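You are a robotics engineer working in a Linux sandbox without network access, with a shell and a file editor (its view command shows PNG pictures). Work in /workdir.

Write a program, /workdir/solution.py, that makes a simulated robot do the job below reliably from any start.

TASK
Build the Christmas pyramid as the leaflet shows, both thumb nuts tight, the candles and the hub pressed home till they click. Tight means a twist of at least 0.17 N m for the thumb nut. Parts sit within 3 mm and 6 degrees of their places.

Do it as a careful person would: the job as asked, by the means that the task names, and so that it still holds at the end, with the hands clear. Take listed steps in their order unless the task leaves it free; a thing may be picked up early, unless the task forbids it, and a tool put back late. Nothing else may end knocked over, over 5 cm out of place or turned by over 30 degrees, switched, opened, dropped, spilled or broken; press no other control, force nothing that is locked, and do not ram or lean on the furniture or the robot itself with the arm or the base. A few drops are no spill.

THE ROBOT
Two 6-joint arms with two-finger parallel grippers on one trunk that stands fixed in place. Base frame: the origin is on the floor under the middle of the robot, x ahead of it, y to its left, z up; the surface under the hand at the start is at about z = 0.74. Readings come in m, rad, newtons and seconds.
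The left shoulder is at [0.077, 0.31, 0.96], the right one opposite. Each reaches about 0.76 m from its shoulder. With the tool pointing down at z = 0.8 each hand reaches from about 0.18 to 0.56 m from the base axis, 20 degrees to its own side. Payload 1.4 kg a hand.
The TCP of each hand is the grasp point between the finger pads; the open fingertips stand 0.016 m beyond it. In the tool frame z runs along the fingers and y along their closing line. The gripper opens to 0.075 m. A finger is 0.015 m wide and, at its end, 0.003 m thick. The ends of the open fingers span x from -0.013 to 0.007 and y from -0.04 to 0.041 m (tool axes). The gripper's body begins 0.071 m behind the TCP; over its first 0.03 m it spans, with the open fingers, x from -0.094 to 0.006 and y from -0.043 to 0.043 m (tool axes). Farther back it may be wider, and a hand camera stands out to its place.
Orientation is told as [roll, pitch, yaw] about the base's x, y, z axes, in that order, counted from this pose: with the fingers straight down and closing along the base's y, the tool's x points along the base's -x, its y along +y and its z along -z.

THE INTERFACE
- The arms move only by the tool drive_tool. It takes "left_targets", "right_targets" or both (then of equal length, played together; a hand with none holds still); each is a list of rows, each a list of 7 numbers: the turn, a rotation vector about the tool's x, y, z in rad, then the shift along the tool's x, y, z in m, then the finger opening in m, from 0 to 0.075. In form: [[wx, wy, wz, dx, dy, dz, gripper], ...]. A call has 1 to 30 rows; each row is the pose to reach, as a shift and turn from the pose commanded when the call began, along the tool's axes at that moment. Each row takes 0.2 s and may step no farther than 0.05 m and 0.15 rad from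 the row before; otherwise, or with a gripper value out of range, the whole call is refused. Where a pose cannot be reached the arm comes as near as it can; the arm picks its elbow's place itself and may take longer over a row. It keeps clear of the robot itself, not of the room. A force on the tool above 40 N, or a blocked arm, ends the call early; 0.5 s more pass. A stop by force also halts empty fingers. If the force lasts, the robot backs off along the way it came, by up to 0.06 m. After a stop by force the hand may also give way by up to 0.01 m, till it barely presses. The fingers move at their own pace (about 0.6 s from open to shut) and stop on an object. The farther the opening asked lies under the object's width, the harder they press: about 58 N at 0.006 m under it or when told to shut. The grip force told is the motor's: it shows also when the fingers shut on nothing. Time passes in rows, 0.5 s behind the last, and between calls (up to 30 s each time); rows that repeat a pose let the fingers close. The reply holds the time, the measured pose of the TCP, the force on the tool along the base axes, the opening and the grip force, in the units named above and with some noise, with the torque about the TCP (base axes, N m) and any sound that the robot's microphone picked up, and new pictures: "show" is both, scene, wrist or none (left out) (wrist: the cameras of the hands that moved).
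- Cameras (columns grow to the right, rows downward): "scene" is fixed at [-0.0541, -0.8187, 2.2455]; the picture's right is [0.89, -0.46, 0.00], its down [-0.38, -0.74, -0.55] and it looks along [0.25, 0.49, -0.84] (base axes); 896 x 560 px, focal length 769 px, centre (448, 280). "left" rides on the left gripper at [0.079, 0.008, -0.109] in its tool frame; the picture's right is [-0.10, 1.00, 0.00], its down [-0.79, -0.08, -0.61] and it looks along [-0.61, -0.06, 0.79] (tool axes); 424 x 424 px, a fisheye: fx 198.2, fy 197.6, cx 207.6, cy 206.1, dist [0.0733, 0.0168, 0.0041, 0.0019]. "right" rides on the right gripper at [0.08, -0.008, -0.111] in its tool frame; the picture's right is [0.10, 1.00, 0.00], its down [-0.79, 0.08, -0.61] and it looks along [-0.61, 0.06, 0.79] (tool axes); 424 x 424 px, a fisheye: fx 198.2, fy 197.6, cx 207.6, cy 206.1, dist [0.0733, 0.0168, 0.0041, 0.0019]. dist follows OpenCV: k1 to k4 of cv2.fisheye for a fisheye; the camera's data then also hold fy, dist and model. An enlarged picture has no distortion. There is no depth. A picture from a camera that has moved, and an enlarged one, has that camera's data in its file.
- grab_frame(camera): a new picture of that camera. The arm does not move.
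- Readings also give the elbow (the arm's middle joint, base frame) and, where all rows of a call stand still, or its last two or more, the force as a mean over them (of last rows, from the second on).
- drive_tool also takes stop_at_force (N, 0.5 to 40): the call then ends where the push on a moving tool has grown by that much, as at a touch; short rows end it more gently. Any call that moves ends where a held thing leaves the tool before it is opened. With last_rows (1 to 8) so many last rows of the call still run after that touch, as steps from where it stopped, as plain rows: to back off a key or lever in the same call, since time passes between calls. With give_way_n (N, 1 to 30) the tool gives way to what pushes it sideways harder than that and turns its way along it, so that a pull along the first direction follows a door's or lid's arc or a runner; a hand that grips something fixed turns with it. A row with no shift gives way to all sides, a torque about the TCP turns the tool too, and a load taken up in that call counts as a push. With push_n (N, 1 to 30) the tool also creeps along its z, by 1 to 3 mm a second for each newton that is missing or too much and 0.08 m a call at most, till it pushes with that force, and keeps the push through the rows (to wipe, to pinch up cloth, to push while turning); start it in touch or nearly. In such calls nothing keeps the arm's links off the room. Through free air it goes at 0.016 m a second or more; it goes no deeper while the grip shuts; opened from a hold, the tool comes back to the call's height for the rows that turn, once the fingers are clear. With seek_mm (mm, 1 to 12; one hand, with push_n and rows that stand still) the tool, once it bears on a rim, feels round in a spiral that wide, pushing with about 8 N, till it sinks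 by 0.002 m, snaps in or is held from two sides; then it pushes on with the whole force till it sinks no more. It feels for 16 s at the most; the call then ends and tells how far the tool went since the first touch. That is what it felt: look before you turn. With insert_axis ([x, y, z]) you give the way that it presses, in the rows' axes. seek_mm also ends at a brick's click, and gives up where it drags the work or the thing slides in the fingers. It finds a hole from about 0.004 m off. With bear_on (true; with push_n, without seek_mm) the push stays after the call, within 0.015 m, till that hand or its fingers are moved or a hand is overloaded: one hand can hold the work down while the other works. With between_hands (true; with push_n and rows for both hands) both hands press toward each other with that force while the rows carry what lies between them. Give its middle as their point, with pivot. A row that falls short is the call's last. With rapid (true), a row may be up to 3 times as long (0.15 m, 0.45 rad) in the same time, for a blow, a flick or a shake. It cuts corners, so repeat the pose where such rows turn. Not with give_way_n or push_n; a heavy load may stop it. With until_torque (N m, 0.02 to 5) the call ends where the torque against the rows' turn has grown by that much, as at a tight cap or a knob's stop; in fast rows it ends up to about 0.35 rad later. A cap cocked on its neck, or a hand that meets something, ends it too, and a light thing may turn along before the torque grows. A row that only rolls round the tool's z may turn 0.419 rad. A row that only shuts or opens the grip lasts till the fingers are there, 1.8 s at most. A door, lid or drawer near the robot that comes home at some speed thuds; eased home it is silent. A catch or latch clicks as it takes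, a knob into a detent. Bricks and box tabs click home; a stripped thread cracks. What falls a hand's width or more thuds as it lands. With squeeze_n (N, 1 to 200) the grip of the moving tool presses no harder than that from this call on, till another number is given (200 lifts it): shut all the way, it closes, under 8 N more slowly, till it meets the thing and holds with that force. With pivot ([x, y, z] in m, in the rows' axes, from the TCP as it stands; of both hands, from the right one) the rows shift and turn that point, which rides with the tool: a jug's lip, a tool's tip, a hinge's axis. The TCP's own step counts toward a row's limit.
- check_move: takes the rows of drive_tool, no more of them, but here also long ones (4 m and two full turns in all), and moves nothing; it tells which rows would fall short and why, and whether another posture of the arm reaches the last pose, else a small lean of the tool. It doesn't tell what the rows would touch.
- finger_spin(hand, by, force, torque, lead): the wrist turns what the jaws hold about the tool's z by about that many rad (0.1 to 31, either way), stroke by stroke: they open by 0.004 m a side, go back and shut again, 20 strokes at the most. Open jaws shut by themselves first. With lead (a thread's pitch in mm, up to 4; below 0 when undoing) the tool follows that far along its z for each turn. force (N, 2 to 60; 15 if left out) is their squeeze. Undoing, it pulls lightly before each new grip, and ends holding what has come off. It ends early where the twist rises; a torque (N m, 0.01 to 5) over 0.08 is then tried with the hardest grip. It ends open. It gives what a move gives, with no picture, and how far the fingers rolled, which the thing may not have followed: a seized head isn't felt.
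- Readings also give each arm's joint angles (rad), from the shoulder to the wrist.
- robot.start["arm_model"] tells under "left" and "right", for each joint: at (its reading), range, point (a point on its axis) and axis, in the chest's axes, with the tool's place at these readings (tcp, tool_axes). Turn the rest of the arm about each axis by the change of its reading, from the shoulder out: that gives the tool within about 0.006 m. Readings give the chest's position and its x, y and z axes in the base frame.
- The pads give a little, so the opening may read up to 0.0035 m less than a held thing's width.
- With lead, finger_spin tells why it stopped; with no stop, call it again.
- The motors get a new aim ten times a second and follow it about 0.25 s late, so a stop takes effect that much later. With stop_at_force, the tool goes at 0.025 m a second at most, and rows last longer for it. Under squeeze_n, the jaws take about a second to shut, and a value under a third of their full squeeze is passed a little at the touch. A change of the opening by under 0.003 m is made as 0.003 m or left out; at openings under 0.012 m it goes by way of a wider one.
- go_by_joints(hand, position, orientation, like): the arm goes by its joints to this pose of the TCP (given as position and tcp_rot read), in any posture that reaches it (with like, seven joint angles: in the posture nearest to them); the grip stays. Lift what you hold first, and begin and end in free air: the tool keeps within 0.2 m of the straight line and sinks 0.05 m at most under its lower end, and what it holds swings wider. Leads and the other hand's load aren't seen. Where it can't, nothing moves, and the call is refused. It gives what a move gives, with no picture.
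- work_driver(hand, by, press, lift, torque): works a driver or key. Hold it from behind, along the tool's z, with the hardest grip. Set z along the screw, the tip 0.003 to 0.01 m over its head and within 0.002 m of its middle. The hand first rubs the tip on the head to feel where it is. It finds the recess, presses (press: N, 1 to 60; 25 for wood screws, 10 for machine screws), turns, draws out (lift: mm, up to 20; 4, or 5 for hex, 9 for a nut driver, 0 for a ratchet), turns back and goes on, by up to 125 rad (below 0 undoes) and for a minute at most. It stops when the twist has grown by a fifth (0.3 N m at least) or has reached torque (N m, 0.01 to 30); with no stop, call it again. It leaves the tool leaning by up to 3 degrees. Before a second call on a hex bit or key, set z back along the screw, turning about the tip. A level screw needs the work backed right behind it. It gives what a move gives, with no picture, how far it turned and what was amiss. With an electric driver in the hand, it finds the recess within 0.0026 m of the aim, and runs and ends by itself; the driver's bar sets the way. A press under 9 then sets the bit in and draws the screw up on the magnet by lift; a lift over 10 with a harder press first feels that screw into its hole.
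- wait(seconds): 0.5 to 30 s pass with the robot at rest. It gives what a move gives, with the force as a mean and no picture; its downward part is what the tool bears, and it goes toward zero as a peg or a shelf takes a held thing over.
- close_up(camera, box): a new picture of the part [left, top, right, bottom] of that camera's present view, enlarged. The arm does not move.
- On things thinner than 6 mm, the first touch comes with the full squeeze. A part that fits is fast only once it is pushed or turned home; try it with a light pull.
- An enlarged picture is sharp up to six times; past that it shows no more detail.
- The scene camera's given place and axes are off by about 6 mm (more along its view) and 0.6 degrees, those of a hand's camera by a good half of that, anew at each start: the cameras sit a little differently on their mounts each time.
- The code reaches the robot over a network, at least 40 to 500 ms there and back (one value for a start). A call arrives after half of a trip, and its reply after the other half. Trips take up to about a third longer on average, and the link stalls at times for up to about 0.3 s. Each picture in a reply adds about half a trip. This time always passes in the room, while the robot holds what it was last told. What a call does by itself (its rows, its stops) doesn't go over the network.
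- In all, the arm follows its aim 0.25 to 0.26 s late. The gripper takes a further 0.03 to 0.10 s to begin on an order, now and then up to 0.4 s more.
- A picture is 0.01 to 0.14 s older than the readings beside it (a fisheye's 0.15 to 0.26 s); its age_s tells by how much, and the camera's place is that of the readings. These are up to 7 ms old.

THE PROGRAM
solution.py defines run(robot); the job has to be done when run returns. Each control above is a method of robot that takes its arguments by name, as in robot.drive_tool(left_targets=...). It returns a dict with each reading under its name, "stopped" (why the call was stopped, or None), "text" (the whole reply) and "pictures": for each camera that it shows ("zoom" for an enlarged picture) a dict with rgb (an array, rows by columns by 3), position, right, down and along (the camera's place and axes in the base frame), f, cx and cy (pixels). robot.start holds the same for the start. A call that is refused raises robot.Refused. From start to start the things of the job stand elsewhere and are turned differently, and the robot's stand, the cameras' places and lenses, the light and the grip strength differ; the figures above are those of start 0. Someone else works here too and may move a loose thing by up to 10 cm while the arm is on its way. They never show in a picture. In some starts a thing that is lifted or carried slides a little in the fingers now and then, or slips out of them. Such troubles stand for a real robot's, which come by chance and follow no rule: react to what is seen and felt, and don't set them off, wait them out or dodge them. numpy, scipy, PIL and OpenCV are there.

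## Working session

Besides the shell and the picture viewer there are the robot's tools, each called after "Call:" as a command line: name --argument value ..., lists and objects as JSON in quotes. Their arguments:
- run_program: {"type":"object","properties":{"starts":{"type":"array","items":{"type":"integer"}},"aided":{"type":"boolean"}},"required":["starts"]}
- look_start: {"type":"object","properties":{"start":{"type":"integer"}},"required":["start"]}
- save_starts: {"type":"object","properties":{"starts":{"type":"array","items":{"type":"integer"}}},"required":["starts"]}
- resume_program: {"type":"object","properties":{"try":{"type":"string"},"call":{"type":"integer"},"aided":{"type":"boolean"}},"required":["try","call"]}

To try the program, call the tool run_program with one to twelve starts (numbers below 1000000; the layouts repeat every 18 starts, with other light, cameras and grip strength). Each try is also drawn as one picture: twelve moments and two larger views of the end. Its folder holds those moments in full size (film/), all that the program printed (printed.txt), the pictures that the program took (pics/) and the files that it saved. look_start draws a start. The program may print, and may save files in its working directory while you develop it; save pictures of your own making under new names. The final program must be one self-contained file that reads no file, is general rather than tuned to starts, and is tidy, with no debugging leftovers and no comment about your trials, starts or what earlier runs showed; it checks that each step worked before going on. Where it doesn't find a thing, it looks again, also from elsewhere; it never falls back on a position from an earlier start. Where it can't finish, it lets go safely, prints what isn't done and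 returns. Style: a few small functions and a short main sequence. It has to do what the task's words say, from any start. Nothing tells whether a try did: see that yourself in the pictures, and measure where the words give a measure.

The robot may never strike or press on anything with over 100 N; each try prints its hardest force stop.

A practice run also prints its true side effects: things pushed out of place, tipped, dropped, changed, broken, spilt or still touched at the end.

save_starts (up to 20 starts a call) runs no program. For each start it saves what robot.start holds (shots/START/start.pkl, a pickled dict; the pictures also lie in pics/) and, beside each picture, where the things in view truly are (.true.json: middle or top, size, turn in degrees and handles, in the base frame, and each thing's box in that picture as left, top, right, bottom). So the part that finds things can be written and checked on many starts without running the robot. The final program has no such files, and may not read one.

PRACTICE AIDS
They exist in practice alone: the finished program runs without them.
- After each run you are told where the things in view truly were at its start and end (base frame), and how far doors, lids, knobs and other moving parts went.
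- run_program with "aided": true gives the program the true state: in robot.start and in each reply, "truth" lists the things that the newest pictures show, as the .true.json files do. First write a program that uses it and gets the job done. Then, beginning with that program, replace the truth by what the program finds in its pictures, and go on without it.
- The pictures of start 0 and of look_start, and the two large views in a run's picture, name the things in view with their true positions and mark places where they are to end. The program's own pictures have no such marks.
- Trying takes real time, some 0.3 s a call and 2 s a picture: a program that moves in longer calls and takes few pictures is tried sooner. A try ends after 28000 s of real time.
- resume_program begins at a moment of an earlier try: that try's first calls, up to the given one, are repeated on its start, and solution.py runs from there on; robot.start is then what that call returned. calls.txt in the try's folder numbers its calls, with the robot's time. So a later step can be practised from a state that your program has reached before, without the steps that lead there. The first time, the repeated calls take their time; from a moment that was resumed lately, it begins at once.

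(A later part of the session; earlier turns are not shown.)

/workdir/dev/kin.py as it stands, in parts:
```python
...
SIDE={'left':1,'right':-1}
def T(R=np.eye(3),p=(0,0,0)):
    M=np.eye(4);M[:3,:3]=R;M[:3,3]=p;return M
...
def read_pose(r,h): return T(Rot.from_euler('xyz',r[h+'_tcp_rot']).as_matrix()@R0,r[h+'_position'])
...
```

Call:
run_program --starts '[3,15,10]' --aided true

```text
start 3: the program ran to its end; ended at 27 s after 23 calls; force stops 0; side effects: none; picture: runs/009_start3/film.png
truly, at the start (base frame, m): pyramid base middle [0.418, 0.012, 0.802], turned -91.0 degrees; turntable middle [0.535, 0.305, 0.813], turned -90.0 degrees; column middle [0.497, 0.2, 0.789], turned -90.0 degrees; column middle [0.563, 0.2, 0.789], turned -90.0 degrees; cross bar middle [0.331, 0.363, 0.761], turned -76.0 degrees; vane middle [0.338, -0.137, 0.762], turned -112.0 degrees; vane middle [0.334, -0.273, 0.762], turned -96.0 degrees; vane middle [0.412, -0.178, 0.762], turned -96.0 degrees; vane middle [0.402, -0.28, 0.762], turned -96.0 degrees; vane middle [0.48, -0.185, 0.762], turned -96.0 degrees; vane middle [0.47, -0.287, 0.762], turned -96.0 degrees; thumb nut middle [0.541, -0.148, 0.768], turned -141.0 degrees; battery candle middle [0.425, 0.3, 0.776], turned -90.0 degrees; thumb nut middle [0.586, -0.209, 0.768], turned -104.0 degrees; battery candle middle [0.425, 0.22, 0.776], turned -90.0 degrees; vane hub middle [0.573, -0.314, 0.781], turned -110.0 degrees
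truly, at the end (base frame, m): pyramid base middle [0.418, 0.012, 0.802], turned -91.0 degrees; turntable middle [0.535, 0.305, 0.813], turned -90.0 degrees; column middle [0.497, 0.2, 0.789], turned -90.0 degrees; column middle [0.563, 0.2, 0.789], turned -90.0 degrees; cross bar middle [0.331, 0.363, 0.761], turned -76.0 degrees; vane middle [0.338, -0.137, 0.762], turned -112.0 degrees; vane middle [0.334, -0.273, 0.762], turned -96.0 degrees; vane middle [0.412, -0.178, 0.762], turned -96.0 degrees; vane middle [0.402, -0.28, 0.762], turned -96.0 degrees; vane middle [0.48, -0.185, 0.762], turned -96.0 degrees; vane middle [0.47, -0.287, 0.762], turned -96.0 degrees; thumb nut middle [0.541, -0.148, 0.768], turned -141.0 degrees; battery candle middle [0.425, 0.3, 0.776], turned -90.0 degrees; thumb nut middle [0.586, -0.209, 0.768], turned -104.0 degrees; battery candle middle [0.425, 0.22, 0.776], turned -90.0 degrees; vane hub middle [0.573, -0.314, 0.781], turned -110.0 degrees
[0.4715 0.5457 1.3403 1.5635 2.1071 0.5567]
[ 0.6139  0.5051  1.5111  1.5088  2.0588 -0.8603]
[ 0.6139  0.5051  1.5111  1.5088  2.0588 -0.8603]
[0.4348 0.3087 1.578  1.5417 2.1179 2.0866]
None

start 15: the program crashed; ended at 185 s after 131 calls; force stops 0; side effects: none; picture: runs/009_start15/film.png
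truly, at the start (base frame, m): pyramid base middle [0.501, 0.069, 0.802], turned -21.0 degrees; turntable middle [0.535, 0.355, 0.813], turned -90.0 degrees; column middle [0.497, 0.25, 0.789], turned -90.0 degrees; column middle [0.563, 0.25, 0.789], turned -90.0 degrees; cross bar middle [0.334, 0.354, 0.761], turned -84.0 degrees; vane middle [0.337, -0.074, 0.762], turned -123.0 degrees; vane middle [0.349, -0.222, 0.762], turned -90.0 degrees; vane middle [0.417, -0.12, 0.762], turned -90.0 degrees; vane middle [0.417, -0.222, 0.762], turned -90.0 degrees; vane middle [0.485, -0.12, 0.762], turned -90.0 degrees; vane middle [0.485, -0.222, 0.762], turned -90.0 degrees; thumb nut middle [0.589, -0.29, 0.753], turned -32.0 degrees; battery candle middle [0.425, 0.35, 0.776], turned -90.0 degrees; thumb nut middle [0.637, -0.148, 0.752], turned 14.0 degrees; battery candle middle [0.425, 0.27, 0.776], turned -90.0 degrees; vane hub middle [0.555, -0.228, 0.781], turned -90.0 degrees
truly, at the end (base frame, m): pyramid base middle [0.501, 0.069, 0.802], turned -21.0 degrees; turntable middle [0.535, 0.355, 0.813], turned -90.0 degrees; column middle [0.497, 0.25, 0.789], turned -90.0 degrees; column middle [0.563, 0.25, 0.789], turned -90.0 degrees; cross bar middle [0.334, 0.354, 0.761], turned -84.0 degrees; vane middle [0.337, -0.074, 0.762], turned -123.0 degrees; vane middle [0.349, -0.222, 0.762], turned -90.0 degrees; vane middle [0.417, -0.12, 0.762], turned -90.0 degrees; vane middle [0.417, -0.222, 0.762], turned -90.0 degrees; vane middle [0.485, -0.12, 0.762], turned -90.0 degrees; vane middle [0.485, -0.222, 0.762], turned -90.0 degrees; thumb nut middle [0.589, -0.29, 0.753], turned -32.0 degrees; battery candle middle [0.425, 0.35, 0.776], turned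 -90.0 degrees; thumb nut middle [0.637, -0.148, 0.752], turned 14.0 degrees; battery candle middle [0.425, 0.27, 0.776], turned -90.0 degrees; vane hub middle [0.555, -0.228, 0.781], turned -90.0 degrees
Traceback (most recent call last):
  File "solution.py", line 35, in run
    if t['name'] in('pyramid base','turntable','vane hub','cross bar'): keep('z',zoom(t['centre'],.36))
                                                                                 ~~~~^^^^^^^^^^^^^^^^^
  File "solution.py", line 15, in zoom
    return robot.close_up(camera='scene',box=[int(u-hw),int(w-hh),int(u+hw),int(w+hh)])
           ~~~~~~~~~~~~~~^^^^^^^^^^^^^^^^^^^^^^^^^^^^^^^^^^^^^^^^^^^^^^^^^^^^^^^^^^^^^^
Refused: -105 is not a number from 0 to 896

start 10: the program ran to its end; ended at 194 s after 133 calls; force stops 0; side effects: none; picture: runs/009_start10/film.png
truly, at the start (base frame, m): pyramid base middle [0.403, 0.032, 0.802], turned -3.0 degrees; turntable middle [0.531, 0.304, 0.813], turned -92.0 degrees; column middle [0.49, 0.2, 0.789], turned -92.0 degrees; column middle [0.556, 0.199, 0.789], turned -92.0 degrees; cross bar middle [0.332, 0.231, 0.761], turned -108.0 degrees; vane middle [0.355, -0.153, 0.762], turned -90.0 degrees; vane middle [0.364, -0.275, 0.762], turned -89.0 degrees; vane middle [0.43, -0.171, 0.762], turned -89.0 degrees; vane middle [0.432, -0.273, 0.762], turned -89.0 degrees; vane middle [0.497, -0.169, 0.762], turned -89.0 degrees; vane middle [0.5, -0.271, 0.762], turned -89.0 degrees; thumb nut middle [0.587, -0.117, 0.768], turned -67.0 degrees; battery candle middle [0.421, 0.302, 0.776], turned -92.0 degrees; thumb nut middle [0.596, -0.17, 0.768], turned -53.0 degrees; battery candle middle [0.419, 0.222, 0.776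], turned -92.0 degrees; vane hub middle [0.574, -0.313, 0.781], turned -144.0 degrees
truly, at the end (base frame, m): pyramid base middle [0.403, 0.032, 0.802], turned -3.0 degrees; turntable middle [0.531, 0.304, 0.813], turned -92.0 degrees; column middle [0.49, 0.2, 0.789], turned -92.0 degrees; column middle [0.556, 0.199, 0.789], turned -92.0 degrees; cross bar middle [0.332, 0.231, 0.761], turned -108.0 degrees; vane middle [0.355, -0.153, 0.762], turned -90.0 degrees; vane middle [0.364, -0.275, 0.762], turned -89.0 degrees; vane middle [0.43, -0.171, 0.762], turned -89.0 degrees; vane middle [0.432, -0.273, 0.762], turned -89.0 degrees; vane middle [0.497, -0.169, 0.762], turned -89.0 degrees; vane middle [0.5, -0.271, 0.762], turned -89.0 degrees; thumb nut middle [0.587, -0.117, 0.768], turned -67.0 degrees; battery candle middle [0.421, 0.302, 0.776], turned -92.0 degrees; thumb nut middle [0.596, -0.17, 0.768], turned -53.0 degrees; battery candle middle [0.419, 0.222, 0.776], turned -92.0 degrees; vane hub middle [0.574, -0.313, 0.781], turned -144.0 degrees
```

```bash
cd /workdir; python3 - <<'E'
import pickle,numpy as np,cv2
s,L=pickle.load(open('runs/009_start3/log.pkl','rb'))
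Z=[r['pictures']['zoom']['rgb'] for t,r in L if t=='z']
g=lambda im:(255*(im/255.)**0.55).astype(np.uint8)
W=np.vstack([np.hstack([g(Z[i][:,150:750]) for i in r]) for r in [(0,2,8),(1,3,9),(5,6,7)]])
cv2.imwrite('/tmp/a.png',W[...,::-1])
E
```

```text
(no output)
```

View /tmp/a.png

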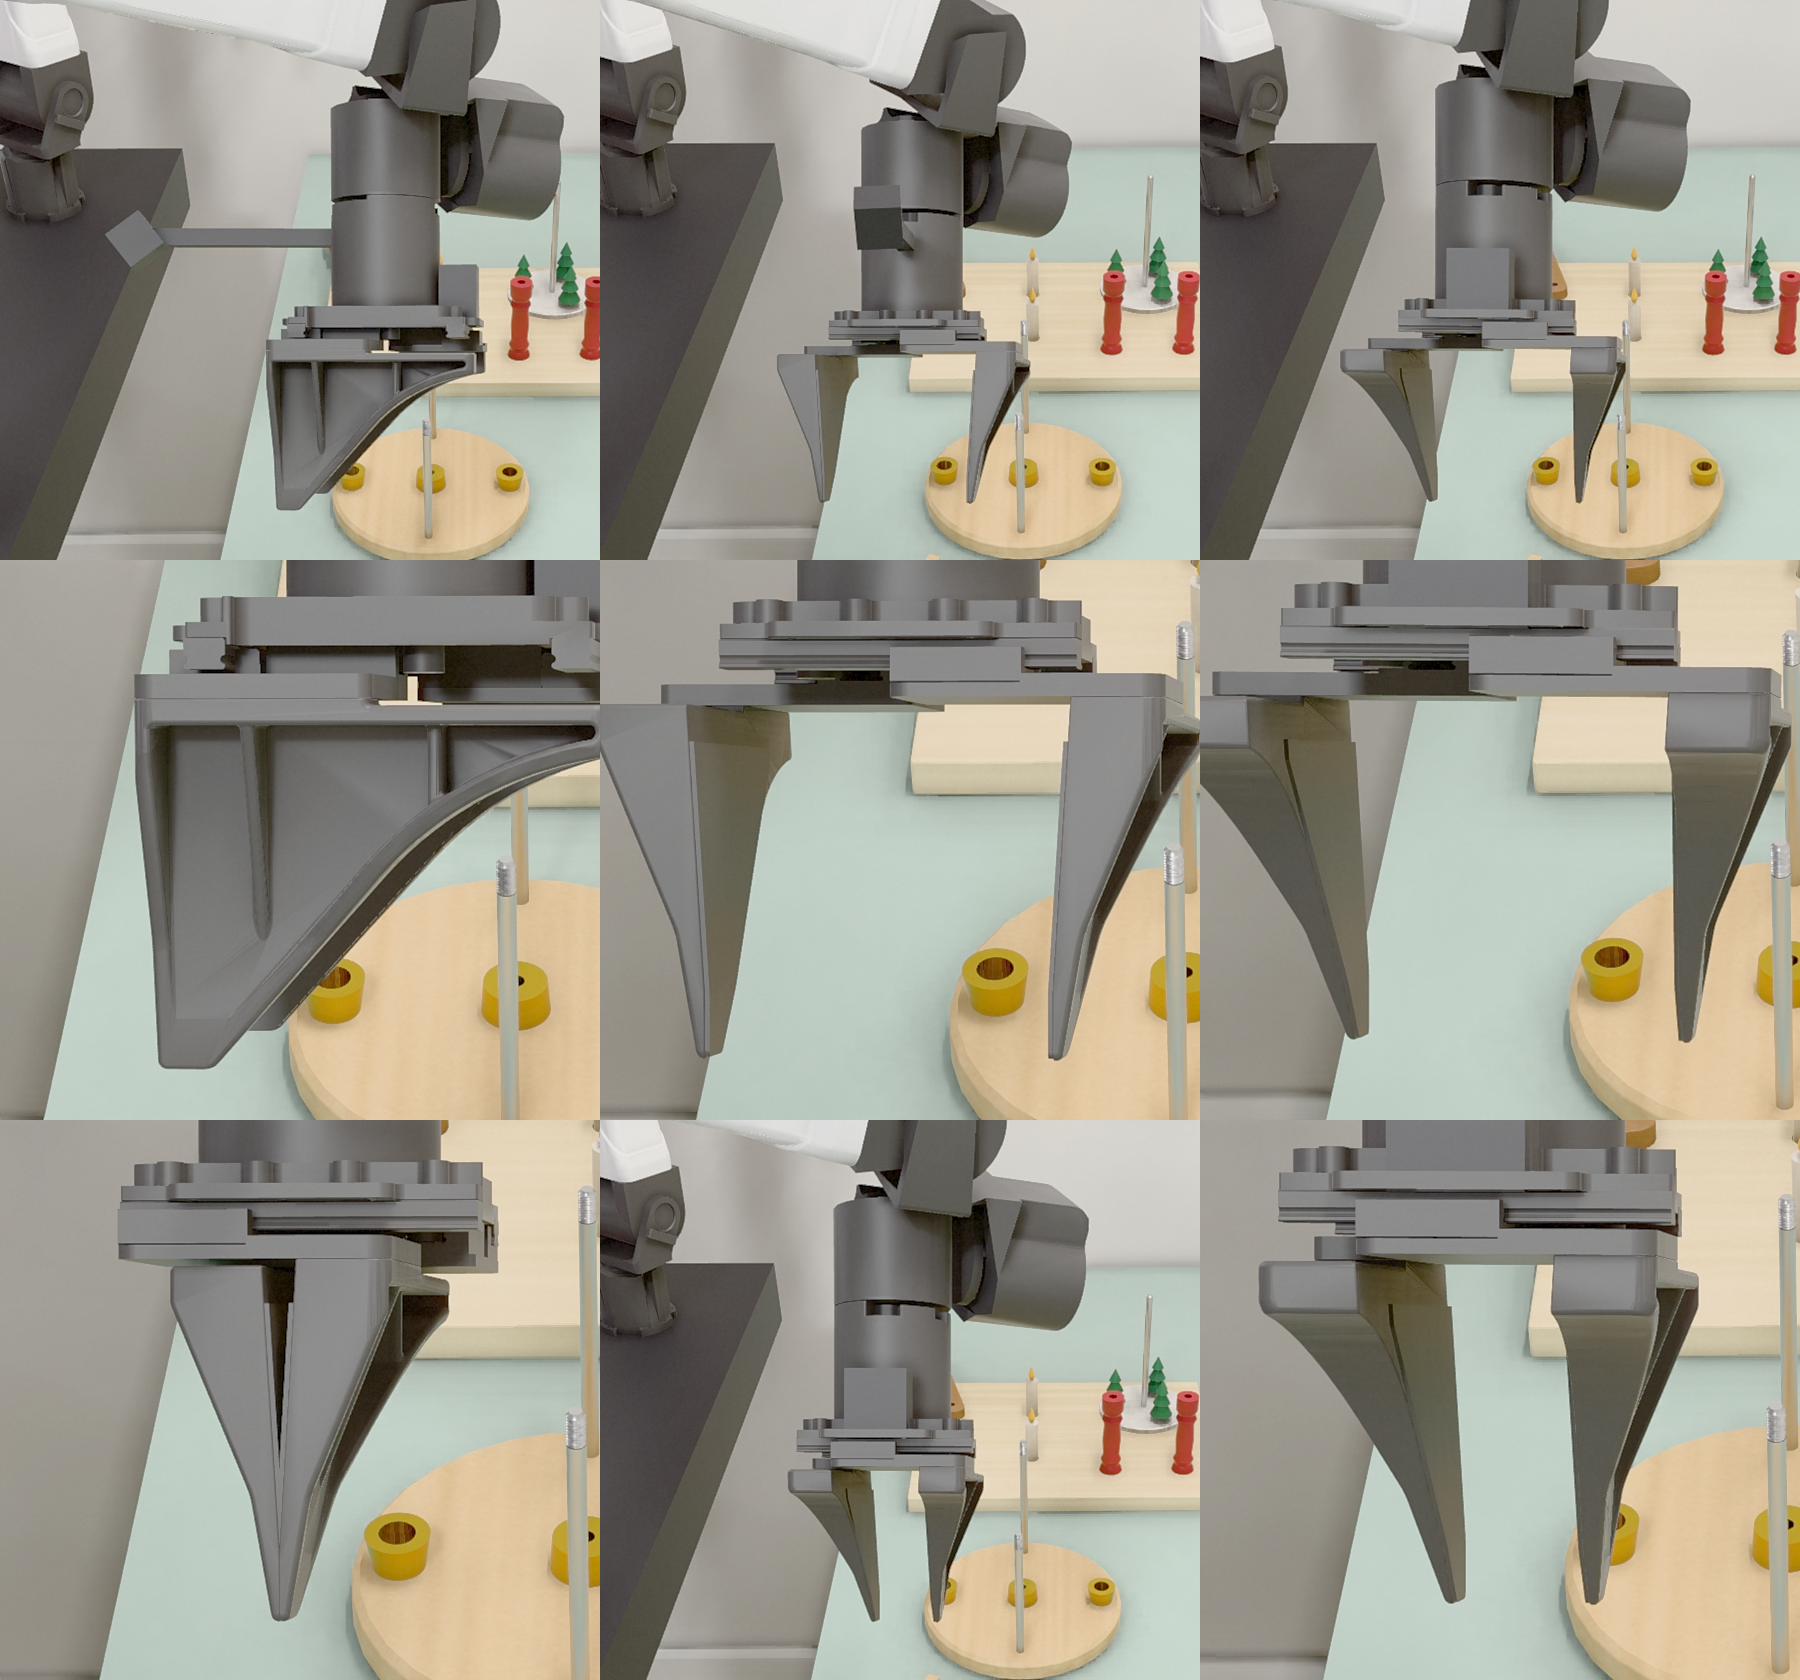

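```bash
cd /workdir
python3 - <<'E'
import sys;sys.path.insert(0,'dev')
from kin import *
import pickle
s,L=pickle.load(open('runs/009_start3/log.pkl','rb'))
G=[r for t,r in L if t=='grip'];Z=[r['pictures']['zoom'] for t,r in L if t=='z']
def bp(k,g,pts,axis,val,ox,oy):
    c=Z[k];I=np.linalg.inv(read_pose(G[g],'right'));out=[]
    for u,v in pts:
        u=u-ox+150;v=v-oy
        d=I[:3,:3]@(c['along']+c['right']*(u-c['cx'])/c['f']+c['down']*(v-c['cy'])/c['f']);o=(I@[*c['position'],1])[:3]
        out.append((o+d*(val-o[axis])/d[axis])*1e3)
    print(np.round(out,1).tolist())
bp(1,0,[(160,1066),(212,1068),(270,985),(330,910),(400,838),(480,790),(600,760),(600,703),(136,703),(136,760)],1,-.039,0,560)
bp(0,0,[(277,508),(299,509),(485,370),(485,350),(268,340),(283,325),(483,325),(296,306),(478,306),(478,265),(440,265),(332,300),(332,102),(105,235),(138,210),(163,243),(132,268),(165,228),(165,248),(562,120),(560,218),(445,210),(500,20),(375,75)],1,-.01,0,0)
bp(3,1,[(700,1056),(712,1056),(678,935),(600,762),(690,742),(1052,1058),(1064,1058),(1085,935),(1165,730),(1066,742),(720,625),(1085,625),(662,686),(1178,686),(800,590),(1038,590)],0,.002,600,560)
bp(5,2,[(275,1618),(293,1618),(253,1497),(172,1300),(267,1303),(292,1303),(310,1497),(388,1300),(281,1470),(120,1186),(482,1186)],0,.002,0,1120)
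bp(2,1,[(854,187),(900,187),(900,250),(854,250)],0,.085,600,0)
print([g['right_gripper_width'] for g in G])
for h in SIDE:
    c=s['pictures'][h];I=np.linalg.inv(read_pose(s,h));print(I@T(np.array([c['right'],c['down'],c['along']]).T,c['position']))
E
```

```text
[[7.1, -39.0, 17.8], [-4.3, -39.0, 18.3], [-17.2, -39.0, 0.1], [-30.6, -39.0, -16.3], [-46.1, -39.0, -32.0], [-63.7, -39.0, -42.4], [-89.9, -39.0, -48.8], [-90.0, -39.0, -61.2], [11.3, -39.0, -61.8], [11.5, -39.0, -49.4]]
[[11.6, -10.0, 20.5], [-0.1, -10.0, 21.1], [-99.4, -10.0, -52.0], [-99.5, -10.0, -62.6], [15.1, -10.0, -68.6], [7.1, -10.0, -76.5], [-98.5, -10.0, -75.8], [0.1, -10.0, -86.4], [-95.9, -10.0, -85.8], [-96.0, -10.0, -107.3], [-76.0, -10.0, -107.4], [-18.9, -10.0, -89.4], [-20.2, -10.0, -192.6], [100.1, -10.0, -124.3], [82.5, -10.0, -137.2], [69.7, -10.0, -119.9], [86.3, -10.0, -106.9], [68.5, -10.0, -127.7], [68.7, -10.0, -117.3], [-140.4, -10.0, -182.4], [-139.2, -10.0, -131.5], [-78.9, -10.0, -136.1], [-108.2, -10.0, -234.2], [-42.8, -10.0, -206.4]]
[[2.0, 42.3, 18.2], [2.0, 39.6, 18.2], [2.0, 47.1, -9.1], [2.0, 64.4, -48.0], [2.0, 44.1, -52.4], [2.0, -36.9, 18.9], [2.0, -39.6, 18.9], [2.0, -44.4, -8.8], [2.0, -62.6, -54.8], [2.0, -40.3, -52.2], [2.0, 37.2, -78.7], [2.0, -44.7, -78.4], [2.0, 50.4, -65.0], [2.0, -65.5, -64.7], [2.0, 19.2, -86.5], [2.0, -34.2, -86.3]]
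[[2.0, 3.3, 18.4], [2.0, -0.8, 18.5], [2.0, 8.0, -8.9], [2.0, 25.9, -53.3], [2.0, 4.6, -52.5], [2.0, -1.1, -52.5], [2.0, -4.8, -8.8], [2.0, -22.7, -53.0], [2.0, 1.7, -14.9], [2.0, 37.4, -78.9], [2.0, -43.9, -78.5]]
[[85.0, 9.7, -135.4], [85.0, -11.7, -135.4], [85.0, -11.5, -106.1], [85.0, 9.9, -106.2]]
[0.075, 0.075, 0.0, 0.03, 0.0748]
[[-0.0972 -0.7863 -0.6102  0.0812]
 [ 0.9952 -0.0759 -0.0608  0.0081]
 [ 0.0015 -0.6131  0.79   -0.1107]
 [ 0.      0.      0.      1.    ]]
[[ 0.0992 -0.7872 -0.6085  0.0802]
 [ 0.9951  0.0789  0.06   -0.0077]
 [ 0.0007 -0.6115  0.7912 -0.1113]
 [ 0.      0.      0.      1.    ]]
```

```bash
cd /workdir; cat > dev/p1_maths.py <<'E'
"""Builds the Christmas pyramid with two arms and their hand cameras.

Every part has a small solid model. Its edges are matched to the pictures in one
Kalman filter, which also learns how far the soft arms are from their readings.
"""
import os
os.environ.setdefault('OPENBLAS_NUM_THREADS', '1')
import cv2
import numpy as np
from numpy import cos, degrees, pi, radians, sin
from numpy.linalg import inv, norm
from scipy.spatial import cKDTree
from scipy.spatial.transform import Rotation

cv2.setNumThreads(1)
MM = 1e-3
X, Y, Z = np.eye(3)
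TABLE = 0.74
BOARD_TOP = TABLE + 16 * MM


# ---------------------------------------------------------------- poses

def unit(v):
    v = np.asarray(v, float)
    return v / np.maximum(norm(v, axis=-1, keepdims=True), 1e-12)


def frame(rot=None, at=(0, 0, 0)):
    pose = np.eye(4)
    if rot is not None:
        pose[:3, :3] = rot
    pose[:3, 3] = at
    return pose


def rotation(vector):
    return cv2.Rodrigues(np.array(vector, float))[0]


def rotvec(pose):
    return Rotation.from_matrix(pose[:3, :3]).as_rotvec()


def turn(vector, about=(0, 0, 0)):
    rot = rotation(vector)
    return frame(rot, about - rot @ np.asarray(about, float))


def shift(vector):
    return frame(None, vector)


def apply(pose, points):
    return np.asarray(points, float) @ pose[:3, :3].T + pose[:3, 3]


def swing(a, b):
    """The smallest rotation vector that takes direction a to direction b."""
    axis = np.cross(a, b)
    angle = np.arctan2(norm(axis), np.dot(a, b))
    return unit(axis if norm(axis) > 1e-9 else np.cross(a, (0.6, 0.8, 0.1))) * angle


def angle_between(a, b):
    return np.arccos(np.clip(np.dot(unit(a), unit(b)), -1, 1))


def adjoint(pose):
    """Maps a small turn and shift in a frame's own axes to a twist about the origin."""
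    rot, out = pose[:3, :3], np.zeros((6, 6))
    out[:3, :3] = out[3:, 3:] = rot
    out[3:, :3] = np.cross(pose[:3, 3], rot.T).T
    return out


def blend(a, b, share):
    return frame(a[:3, :3] @ rotation(share * rotvec(inv(a) @ b)), a[:3, 3] + share * (b - a)[:3, 3])

E
cat > dev/p2_shapes.py <<'E'

# ---------------------------------------------------------------- shapes (sizes in mm)

MATERIALS = 'table pine beech red gold steel snow wax fir walnut dark black flame ply'.split()
(TABLETOP, PINE, BEECH, RED, GOLD, STEEL, SNOW, WAX, FIR, WALNUT, DARK, BLACK, FLAME,
 PLY) = range(len(MATERIALS))


def circle(radius, z=0.0, at=(0, 0), sides=40):
    a = np.arange(sides) * 2 * pi / sides
    return np.c_[at[0] + radius * cos(a), at[1] + radius * sin(a), np.full(sides, z)]


def rectangle(x0, x1, y0, y1, z=0.0):
    return np.array([[x0, y0, z], [x1, y0, z], [x1, y1, z], [x0, y1, z]], float)


class Shape:
    """A solid made of convex slices, with points along its edges and over its faces."""

    def __init__(self, step=1.5):
        self.step, self.edges, self.slices, self.skin = step, [], [], []

    def edge(self, a, b, normals, material, crease=False, beyond=-1):
        count = int(norm(b - a) / self.step + 0.6) or 1
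        if norm(b - a) > 1e-6:
            points = (a + np.outer((np.arange(count) + 0.5) / count, b - a)) * MM
            self.edges.append(np.c_[points, np.tile([*unit(b - a), *normals[0], *normals[1], material,
                                                     crease, beyond], (count, 1))])

    def loft(self, rings, material, side=None, creases=()):
        """Joins rings that run anticlockwise, from the bottom up."""
        rings, side = np.array(rings, float), material if side is None else side
        after = np.roll(rings, -1, 1)
        walls = unit(np.cross(after[1:] - rings[:-1], rings[1:] - after[:-1]))
        up = unit(np.cross(rings[-1], after[-1]).sum(0))
        faces = [np.tile(-up, (len(rings[0]), 1)), *walls, np.tile(up, (len(rings[0]), 1))]
        for k, ring in enumerate(rings):
            capped = k in (0, len(rings) - 1)
            for i, corner in enumerate(ring):
                self.edge(corner, after[k, i], (faces[k][i], faces[k + 1][i]), side, k in creases)
                if k:
                    self.edge(rings[k - 1, i], corner, (faces[k][i - 1], faces[k][i]), side)
            if k and np.dot(ring[0] - rings[k - 1, 0], up) > 1e-6:
                normals = np.vstack([faces[k], up, -up])
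                corners = np.vstack(rings[k - 1:k + 1]) * MM
                self.slices.append((np.c_[normals, (corners @ normals.T).max(0)], material, side))
                self.cover(rings[k - 1], ring)
            if capped:
                self.cover(ring, np.tile(ring.mean(0), (len(ring), 1)))
        return self

    def cover(self, ring, other):
        steps = [np.linspace(0, 1, int(norm(d, axis=1).max() / 2.5) + 2)[:, None, None]
                 for d in (ring - np.roll(ring, 1, 0), other - ring)]
        a, b = (r + steps[0] * (np.roll(r, 1, 0) - r) for r in (ring, other))
        self.skin.append((a + steps[1][..., None] * (b - a)).reshape(-1, 3) * MM)

    def lathe(self, profile, material, at=(0, 0), sides=32, creases=()):
        return self.loft([circle(r, z, at, sides) for r, z in profile], material, creases=creases)

    def box(self, x0, x1, y0, y1, z0, z1, material):
        return self.loft([rectangle(x0, x1, y0, y1, z) for z in (z0, z1)], material)

    def hole(self, outline, normal, material):
        for a, b in zip(outline, np.roll(outline, 1, 0)):
            inward = unit(outline.mean(0) - (a + b) / 2)
            self.edge(a, b, (normal, inward), material, beyond=DARK)
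        return self

    def done(self, spacing=2.5):
        edges = np.vstack(self.edges)
        self.points, self.tangents, self.one, self.other = np.split(edges[:, :12], 4, axis=1)
        self.material, self.crease, self.beyond = edges[:, 12:].astype(int).T
        most = max(len(s[0]) for s in self.slices)
        self.planes = np.array([np.vstack([p[:1]] * (most - len(p)) + [p]) for p, _, _ in self.slices], 'f4')
        self.paint = np.array([s[1:] for s in self.slices])
        skin = np.vstack(self.skin)
        self.cloud = skin[np.unique(np.round(skin / (spacing * MM)), axis=0, return_index=True)[1]]
        self.middle = (skin.min(0) + skin.max(0)) / 2
        self.radius = norm(skin - self.middle, axis=1).max()
        return self

    def cast(self, origin, rays):
        """How far each unit ray goes till it meets the solid, and what it meets."""
        reach, material = np.full(len(rays), np.inf), np.zeros(len(rays), int)
        offset = self.middle - origin
        near = np.flatnonzero(offset @ offset - np.maximum(rays @ offset, 0) ** 2 < self.radius ** 2)
        if len(near):
            normals = self.planes[..., :3]
            rate = np.tensordot(rays[near].astype('f4'), normals, (1, 2)) + np.float32(1e-9)
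            crossing = (self.planes[..., 3] - normals @ origin.astype('f4')) / rate
            entries = np.where(rate < 0, crossing, np.float32(-9))
            entry = entries.max(2)
            entry[(entry > np.where(rate > 0, crossing, np.float32(9)).min(2)) | (entry < 0)] = np.inf
            first, rows = entry.argmin(1), np.arange(len(near))
            on_wall = entries[rows, first].argmax(1) < normals.shape[1] - 2
            reach[near], material[near] = entry[rows, first], self.paint[first, on_wall.astype(int)]
        return reach, material

E
cat > dev/dims.py <<'E'
D=dict(
 b_r=77.3,b_h=14,b_ch=2,rod=64,rod_r=3,rod_h=124,cup=62,cup_r0=9,cup_r1=11,cup_h=26,cup_in=6.2,be_r0=12,be_r1=11,be_h=26,be_in=3.2,
 t_r=43.5,t_z0=13,t_z1=17,t_sr=3,t_h=134,tree=27,tr_r0=10.5,tr_z0=22,tr_r1=8.5,tr_z1=34,tr_r2=6,tr_z2=46,tr_h=60,
 c_r=10,c_h=86,c_z0=13,c_r1=7.5,c_z1=16,c_r2=9,c_z2=19,c_r3=7.3,c_z3=23,c_r4=8.3,c_in=3.6,
 k_r=6,k_h=50,k_fr=3.2,k_fz=55,k_top=65,
 x_l=76,x_w=12,x_h=10,x_c=8,x_hole=64,x_in=3.5,
 n_r0=7.3,n_z0=3,n_r=12,n_z1=7.5,n_z2=19,n_r3=5.5,n_h=25,n_in=3,
 h_r=26.8,h_h=18,h_kr=6.5,h_kz=34,h_br=7.5,h_bz=38,h_top=50,h_s=20,h_sw=3.1,
 v_x0=-4.5,v_x1=36,v_w=4,v_h=18,v_p=2.8,v_pl=11,v_b0=33,v_b1=79,v_b2=89.5,v_w0=8,v_w1=20,v_w2=11,v_t=1.5,v_bz=11,v_a=30,
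 l_x=140,l_y=100,r_x=140,r_y=105,
 f_x1=6,f_x0=-5.5,f_t0=2.7,f_t1=6.5,f_x2=7.3,f_x3=9.8,f_t2=22,f_i2=2.8,f_z1=-11,f_x4=-25,f_x5=-80)
E
cat > dev/pshapes.py <<'E'
def make_shapes(D,only=None):
    from types import SimpleNamespace
    d=SimpleNamespace(**D);S={}
    def base():
        s=Shape().lathe([(d.b_r,0),(d.b_r,d.b_h-d.b_ch),(d.b_r-d.b_ch,d.b_h)],BEECH,sides=48)
        s.lathe([(d.be_r0,d.b_h),(d.be_r1,d.be_h)],GOLD).hole(circle(d.be_in,d.be_h,sides=16),Z,GOLD)
        for k in(-1,1):
            s.lathe([(d.rod_r,d.b_h),(d.rod_r,d.rod_h-1.2),(d.rod_r-1.2,d.rod_h)],STEEL,(k*d.rod,0),24)
            s.lathe([(d.cup_r0,d.b_h),(d.cup_r1,d.cup_h)],GOLD,(0,k*d.cup)).hole(circle(d.cup_in,d.cup_h,(0,k*d.cup),24),Z,GOLD)
        return s
    def turntable():
        s=Shape().lathe([(d.t_sr-1,0),(d.t_sr,1),(d.t_sr,d.t_h-1),(d.t_sr-1,d.t_h)],STEEL,sides=24).lathe([(d.t_r,d.t_z0),(d.t_r,d.t_z1)],SNOW,sides=48)
        for at in circle(d.tree,sides=3):
            s.lathe([(d.tr_r0,d.tr_z0),(d.tr_r0*.45,d.tr_z1),(d.tr_r1,d.tr_z1),(d.tr_r1*.4,d.tr_z2),(d.tr_r2,d.tr_z2),(.3,d.tr_h)],FIR,at,20)
        return s
    def column():
        h=[(d.c_r,0),(d.c_r,d.c_z0),(d.c_r1,d.c_z1),(d.c_r2,d.c_z2),(d.c_r3,d.c_z3)]
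        return Shape().lathe(h+[(d.c_r4,d.c_h/2)]+[(r,d.c_h-z) for r,z in h[::-1]],RED).hole(circle(d.c_in,d.c_h,sides=16),Z,RED).hole(circle(d.c_in,0,sides=16),-Z,RED)
    def candle():
        return Shape().lathe([(d.k_r,0),(d.k_r,d.k_h)],WAX).lathe([(1.5,d.k_h),(d.k_fr,d.k_fz),(.4,d.k_top)],FLAME,sides=16)
    def bar():
        o=circle(d.x_c,sides=32)[:,:2];o=np.vstack([o[np.arange(8*k,8*k+9)%32]+np.array(sg)*[d.x_l-d.x_c,d.x_w-d.x_c] for k,sg in enumerate([(1,1),(-1,1),(-1,-1),(1,-1)])])
        s=Shape().loft([np.c_[o,np.full(len(o),z)] for z in(-d.x_h/2,d.x_h/2)],WALNUT)
        for x in(-1,0,1):
            for k in(-1,1): s.hole(circle(d.x_in,k*d.x_h/2,(x*d.x_hole,0),16),k*Z,WALNUT)
        return s
    def nut():
        return Shape(1).lathe([(d.n_r0,0),(d.n_r0,d.n_z0),(d.n_r,d.n_z1),(d.n_r,d.n_z2),(d.n_r3,d.n_h)],GOLD,creases=(0,4)).hole(circle(d.n_in,0,sides=16),-Z,GOLD)
    def hub():
        s=Shape(1).lathe([(d.h_r,0),(d.h_r,d.h_h-1),(d.h_r-1,d.h_h)],RED,sides=48).lathe([(d.h_kr,d.h_h),(d.h_kr,d.h_kz),(d.h_br,d.h_bz),(.5,d.h_top)],GOLD)
        for k in range(6): s.hole(apply(turn(Z*k*pi/3),rectangle(d.h_s-d.h_sw,d.h_s+d.h_sw,-d.h_sw,d.h_sw,d.h_h)),Z,RED)
        return s.hole(circle(3,0,sides=16),-Z,RED)
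    def vane():
        s=Shape().loft([rectangle(d.v_x0,d.v_x1,-d.v_w,d.v_w,z) for z in(0,d.v_h)],BEECH)
        s.loft([rectangle(-w,w,-w,w,z) for w,z in[(d.v_p-.8,-d.v_pl),(d.v_p,1.2-d.v_pl),(d.v_p,0)]],BEECH)
        o=[(d.v_b0,-d.v_w0),(d.v_b1,-d.v_w1),(d.v_b2,-d.v_w2),(d.v_b2,d.v_w2),(d.v_b1,d.v_w1),(d.v_b0,d.v_w0)]
        M=frame(rotation(X*radians(d.v_a)),Z*d.v_bz)
        return s.loft([apply(M,np.c_[o,np.full(6,z)]) for z in(-d.v_t,d.v_t)],PLY,DARK,creases=(0,1))
    def lboard(): return Shape(3).box(-d.l_x,d.l_x,-d.l_y,d.l_y,0,16,PINE)
    def rboard(): return Shape(3).box(-d.r_x,d.r_x,-d.r_y,d.r_y,0,16,PINE)
    def finger():
        return Shape().loft([rectangle(d.f_x5,d.f_x3,d.f_i2,d.f_t2,-52),rectangle(d.f_x4,d.f_x2,0,d.f_t1,d.f_z1),rectangle(d.f_x0,d.f_x1,0,d.f_t0,16)],BLACK)
    return {f.__name__:f().done() for f in(base,turntable,column,candle,bar,nut,hub,vane,lboard,rboard,finger) if only is None or f.__name__ in only}
E
cat > dev/p4_vision.py <<'E'

# ---------------------------------------------------------------- pictures

class View:
    """One picture with its lens; the camera is a body whose pose the filter keeps."""

    def __init__(self, picture, camera):
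        self.camera, self.rgb = camera, picture['rgb']
        self.focal = np.array([picture['f'], picture.get('fy', picture['f'])])
        self.centre = np.array([picture['cx'], picture['cy']]) - 0.5
        self.size = np.array(self.rgb.shape[1::-1])
        self.bend = np.array(picture['dist']) if picture.get('model') == 'fisheye' else None
        self.smooth = cv2.GaussianBlur(self.rgb.astype('f4'), (0, 0), 0.8)

    def warp(self, theta):
        return theta * np.polyval([*self.bend[::-1], 1], theta ** 2)

    def project(self, local):
        if self.bend is None:
            return self.centre + self.focal * local[..., :2] / np.maximum(local[..., 2:], 1e-3)
        off = norm(local[..., :2], axis=-1, keepdims=True) + 1e-12
        return self.centre + self.focal * local[..., :2] / off * self.warp(np.arctan2(off, local[..., 2:]))

    def rays(self, pixels):
        flat = (pixels - self.centre) / self.focal
        if self.bend is None:
            return unit(np.c_[flat, np.ones(len(flat))])
        table = np.linspace(0, 1.6, 800)
        theta = np.interp(norm(flat, axis=1), self.warp(table), table)[:, None]
        return np.c_[unit(flat) * sin(theta), cos(theta)]

    def holds(self, pixels, margin=3):
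        inside = ((pixels > margin) & (pixels < self.size - 1 - margin)).all(-1)
        return inside if self.bend is None else inside & (norm(pixels - self.centre, axis=-1) < 230)

    def colours(self, pixels):
        return cv2.remap(self.smooth, pixels.astype('f4'), None, cv2.INTER_LINEAR,
                         borderMode=cv2.BORDER_REPLICATE)


def cast(solids, origin, rays):
    """Distance, material and number of the first solid along each ray; the table is number -1."""
    reach = np.where(rays[:, 2] < -0.02, (TABLE - origin[2]) / np.minimum(rays[:, 2], -0.02), 9.0)
    material, number = np.full(len(rays), TABLETOP), np.full(len(rays), -1)
    for k, (shape, pose) in enumerate(solids):
        found, paint = shape.cast(pose[:3, :3].T @ (origin - pose[:3, 3]), rays @ pose[:3, :3])
        nearer = found < reach
        reach[nearer], material[nearer], number[nearer] = found[nearer], paint[nearer], k
    return reach, material, number


class Outline:
    """The edge points of one solid that a view should show, with their normals in the picture."""

    def __init__(self, view, eye, shape, pose, solids, gap=5):
        local = inv(eye) @ pose
        sight = apply(inv(local), (0, 0, 0)) - shape.points
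        one, other = (np.einsum('ij,ij->i', n, sight) / norm(sight, axis=1) for n in (shape.one, shape.other))
        hole = shape.beyond >= 0
        rim = (one * other < 0) & ~hole
        keep = np.flatnonzero(rim | np.where(hole, one, np.minimum(one, other) * shape.crease) > 0.15 - 0 * one
                              if False else rim | (np.where(hole, one, np.minimum(one, other) * shape.crease) > 0.15))
        points = apply(local, shape.points[keep])
        pixels = view.project(points)
        seen = view.holds(pixels) & (points[:, 2] > 0.02)
        cells = np.round(pixels[seen] / gap) @ (1, 4096)
        picked = np.flatnonzero(seen)[np.unique(cells, return_index=True)[1]]
        keep, points, pixels = keep[picked], points[picked], pixels[picked]
        slope = np.stack([view.project(points + 1e-5 * axis) - pixels for axis in (X, Y, Z)], -1) / 1e-5
        along = np.einsum('nij,nj->ni', slope, shape.tangents[keep] @ local[:3, :3].T)
        normal = unit(along[:, ::-1] * (1, -1))
        outward = np.where(hole[keep, None], shape.other[keep], shape.one[keep] + shape.other[keep])
        gain = np.einsum('ni,nij->nj', normal, slope)
        sign = np.where(np.einsum('nj,nj->n', gain, outward @ local[:3, :3].T) < 0, -1, 1)[:, None]
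        normal, gain = normal * sign, gain * sign
        depth, scale = norm(points, axis=1), norm(gain, axis=1)
        reach, behind, _ = cast(solids, eye[:3, 3], view.rays(pixels + 1.2 * normal) @ eye[:3, :3].T)
        ok = (reach > depth - 0.4 * MM - np.where(rim[keep], 1.2, 6) / scale) & (norm(along, axis=1) > 0.25 * scale)
        self.index = keep[ok]
        self.points, self.pixels, self.normal = shape.points[self.index], pixels[ok], normal[ok]
        self.gain, self.scale = gain[ok] @ eye[:3, :3].T, scale[ok]
        self.inside = shape.material[self.index]
        self.outside = np.where(hole[self.index], DARK, behind[ok])
        self.rows = np.c_[np.cross(apply(pose, self.points), self.gain), self.gain]
E
python3 - <<'E'
import re
s=open('/workdir/dev/p4_vision.py').read()
s=s.replace("""rim | np.where(hole, one, np.minimum(one, other) * shape.crease) > 0.15 - 0 * one
                              if False else rim""","rim")
open('/workdir/dev/p4_vision.py','w').write(s)
E
cat > dev/meas.py <<'E'
import json,pickle,sys,glob
for f in('p1_maths','p2_shapes','dims','pshapes','p4_vision'): exec(open(f'/workdir/dev/{f}.py').read())
np.set_printoptions(precision=2,suppress=True,linewidth=170)
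def campose(c): return frame(Rotation.from_matrix(np.array([c['right'],c['down'],c['along']]).T).as_matrix(),c['position'])
def load(png):
    c=json.load(open(png[:-4]+'.json'));c=c.get('cam',c);c['rgb']=cv2.imread(png)[...,::-1].copy();return c
def lab(c):
    l=np.log(c+12);return np.stack([l.mean(-1)*.45,l[...,0]-l[...,1],l[...,1]-l[...,2]],-1)
def peaks(view,o,L):
    d=np.arange(-L-1,L+2);t=o.normal[:,::-1]*(1,-1)
    pr=np.mean([view.colours(o.pixels[:,None]+d[None,:,None]*o.normal[:,None]+k*t[:,None]) for k in(-1.5,0,1.5)],0)
    g=norm(lab(pr[:,2:])-lab(pr[:,:-2]),axis=-1);gl=norm(pr[:,2:]-pr[:,:-2],axis=-1)
    pk=(gl[:,1:-1]>=gl[:,2:])&(gl[:,1:-1]>gl[:,:-2]);sub=.5*(gl[:,:-2]-gl[:,2:])/np.minimum(gl[:,:-2]-2*gl[:,1:-1]+gl[:,2:],-1e-6)
    s=np.where(pk,np.clip(g[:,1:-1]-.015,0,.2),0);return d[2:-2]+np.where(pk,sub,0),s/.2
def draw(view,eye,solids,z=1,gap=5):
    im=cv2.resize(view.rgb,None,fx=z,fy=z,interpolation=cv2.INTER_CUBIC).copy()
    for sh,p in solids:
        o=Outline(view,eye,sh,p,solids,gap)
        for u in o.pixels: cv2.circle(im,tuple(int(v) for v in np.round(((u+.5)*z-.5)*16)),14,(0,0,255),-1,cv2.LINE_AA,4)
    return im[...,::-1]
def coarse(view,eye,solids,R=70):
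    f=lab(view.smooth);gx=cv2.Sobel(f,-1,1,0)/4;gy=cv2.Sobel(f,-1,0,1)/4
    os_=[Outline(view,eye,sh,p,solids,8) for sh,p in solids];px=np.vstack([o.pixels for o in os_]);n=np.vstack([o.normal for o in os_])
    b=np.round(np.arctan2(n[:,1],n[:,0])/pi*8).astype(int)%8;sc=np.zeros((2*R+1,2*R+1))
    for k in range(8):
        m=np.clip(norm(gx*cos(k*pi/8)+gy*sin(k*pi/8),axis=-1)-.02,0,.1);m=np.pad(cv2.GaussianBlur(m,(0,0),2.5),R)
        for u,v in np.round(px[b==k]).astype(int): sc+=m[v:v+2*R+1,u:u+2*R+1]
    v,u=np.unravel_index(sc.argmax(),sc.shape);c=px.mean(0)[None]
    return eye@turn(swing(view.rays(c+[u-R,v-R])[0],view.rays(c)[0]))
def bundle(views,objs,D,free,sig,S=None,dsig=1.):
    """views: dict(view,eye(list ref index)), objs: dict(kind,pose,sd)"""
    kinds={o['kind'] for o in objs};S=make_shapes(D,kinds)
    cams=list({id(v['cam']):v['cam'] for v in views}.values());ents=cams+objs
    for e in ents: e.setdefault('pose0',e['pose'].copy())
    n=6*len(ents)+len(free);D0=dict(D)
    PRE=dict(b='base',rod='base',cup='base',be='base',t='turntable',tree='turntable',tr='turntable',c='column',k='candle',x='bar',n='nut',h='hub',v='vane',l='lboard',r='rboard',f='finger')
    dS=None
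    for it,s in enumerate(sig):
        usefree=free if s<=4 else []
        if usefree:
            S=make_shapes(D,kinds)
            dS={f:(PRE[f.split('_')[0]],(make_shapes({**D,f:D[f]+1e-5},[PRE[f.split('_')[0]]])[PRE[f.split('_')[0]]].points-S[PRE[f.split('_')[0]]].points)/1e-5) for f in free}
        H=np.zeros((n,n));b=np.zeros(n);st=[]
        for i,e in enumerate(ents):
            sl=slice(6*i,6*i+6);A=np.kron(np.eye(2),e['pose'][:3,:3]);W=1/np.array(e['sd'])**2
            r=np.r_[rotvec(e['pose0']@inv(e['pose'])),(e['pose0']-e['pose'])[:3,3]]
            H[sl,sl]+=A.T@np.diag(W)@A;b[sl]+=A.T@(W*r)
        for k,f in enumerate(free): j=6*len(ents)+k;H[j,j]+=1/dsig**2;b[j]+=(D0[f]-D[f])/dsig**2
        for v in views:
            cam=v['cam'];ci=[id(c) for c in cams].index(id(cam));mine=[o for o in objs if o['set']==v['set']];solids=[(S[o['kind']],o['pose']) for o in mine]
            for o in mine:
                if v.get('only') and not any(o is x for x in v['only']): continue
                oi=[id(e) for e in ents].index(id(o));ol=Outline(v['view'],cam['pose'],S[o['kind']],o['pose'],solids)
                if len(ol.pixels)<3: continue
                d,w=peaks(v['view'],ol,int(2.5*s)+3);p=w*np.exp(-.5*(d/s)**2);wt=p.sum(1)/(p.sum(1)+.03);m=(p*d).sum(1)/(p.sum(1)+1e-9)
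                J=np.zeros((len(m),n));J[:,6*oi:6*oi+6]=ol.rows@adjoint(o['pose']);J[:,6*ci:6*ci+6]=-ol.rows@adjoint(cam['pose'])
                for k,f in enumerate(usefree):
                    if dS[f][0]==o['kind']: J[:,6*len(ents)+k]=np.einsum('ij,ij->i',dS[f][1][ol.index]@o['pose'][:3,:3].T,ol.gain)
                wt=wt/max(s,1)**2;H+=J.T@(J*wt[:,None]);b+=J.T@(wt*m);st.append((o['kind'],len(m),round(float(np.mean((np.abs(m)<1)&(p.sum(1)>.03))),2)))
        x=np.linalg.solve(H,b)
        for i,e in enumerate(ents): e['pose']=e['pose']@frame(rotation(x[6*i:6*i+3]),x[6*i+3:6*i+6])
        for k,f in enumerate(usefree): D[f]+=x[6*len(ents)+k]
    sd=np.sqrt(np.diag(inv(H)))[6*len(ents):]
    return S,st,sd
KIND={'pyramid base':'base','turntable':'turntable','column':'column','battery candle':'candle','cross bar':'bar','thumb nut':'nut','vane hub':'hub','vane':'vane'}
def truth(s):
    T={}
    for c in['scene','left','right']:
        for t in json.load(open(f'/workdir/shots/{s}/pics/000_{c}.true.json'))['things']: T[(t['name'],tuple(t['centre']))]=t
    return list(T.values())
def from_truth(t,S):
    k=KIND[t['name']];R=rotation(Z*radians(t['yaw']));return dict(kind=k,pose=frame(R,t['centre']-R@S[k].middle),sd=[1e-3,1e-3,.02,6e-4,6e-4,4e-4])
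E
cat > /tmp/t.py <<'E'
exec(open('/workdir/dev/meas.py').read())
import time;t=time.time();S=make_shapes(D);print(time.time()-t,{k:(len(s.points),s.planes.shape,len(s.cloud)) for k,s in S.items()})
out=[]
objs=[from_truth(t,S) for t in truth(9) if t['tilt']==0];solids=[(S[o['kind']],o['pose']) for o in objs]
c=load('runs/006_start9/pyramid_base_0.png');eye=coarse(View(c,None),campose(c),solids)
for f in['pyramid_base_0','column_0','vane_0','vane_hub_0']:
    c=load(f'runs/006_start9/{f}.png');v=View(c,None);t=time.time();out.append(draw(v,eye,solids));print(time.time()-t)
cv2.imwrite('/tmp/a.png',np.vstack([np.hstack(out[:2]),np.hstack(out[2:])]))
E
python3 /tmp/t.py
```

```text
0.32434582710266113 {'base': (6336, (9, 50, 4), 8219), 'turntable': (5244, (13, 50, 4), 3489), 'column': (2304, (10, 34, 4), 1018), 'candle': (1344, (3, 34, 4), 389), 'bar': (796, (1, 38, 4), 1754), 'nut': (1296, (4, 34, 4), 358), 'hub': (2848, (5, 50, 4), 1528), 'vane': (480, (4, 8, 4), 1151), 'lboard': (660, (1, 6, 4), 20226), 'rboard': (672, (1, 6, 4), 21170), 'finger': (448, (2, 6, 4), 1726)}
0.021414995193481445
0.021486759185791016
0.01209878921508789
0.013396263122558594
```

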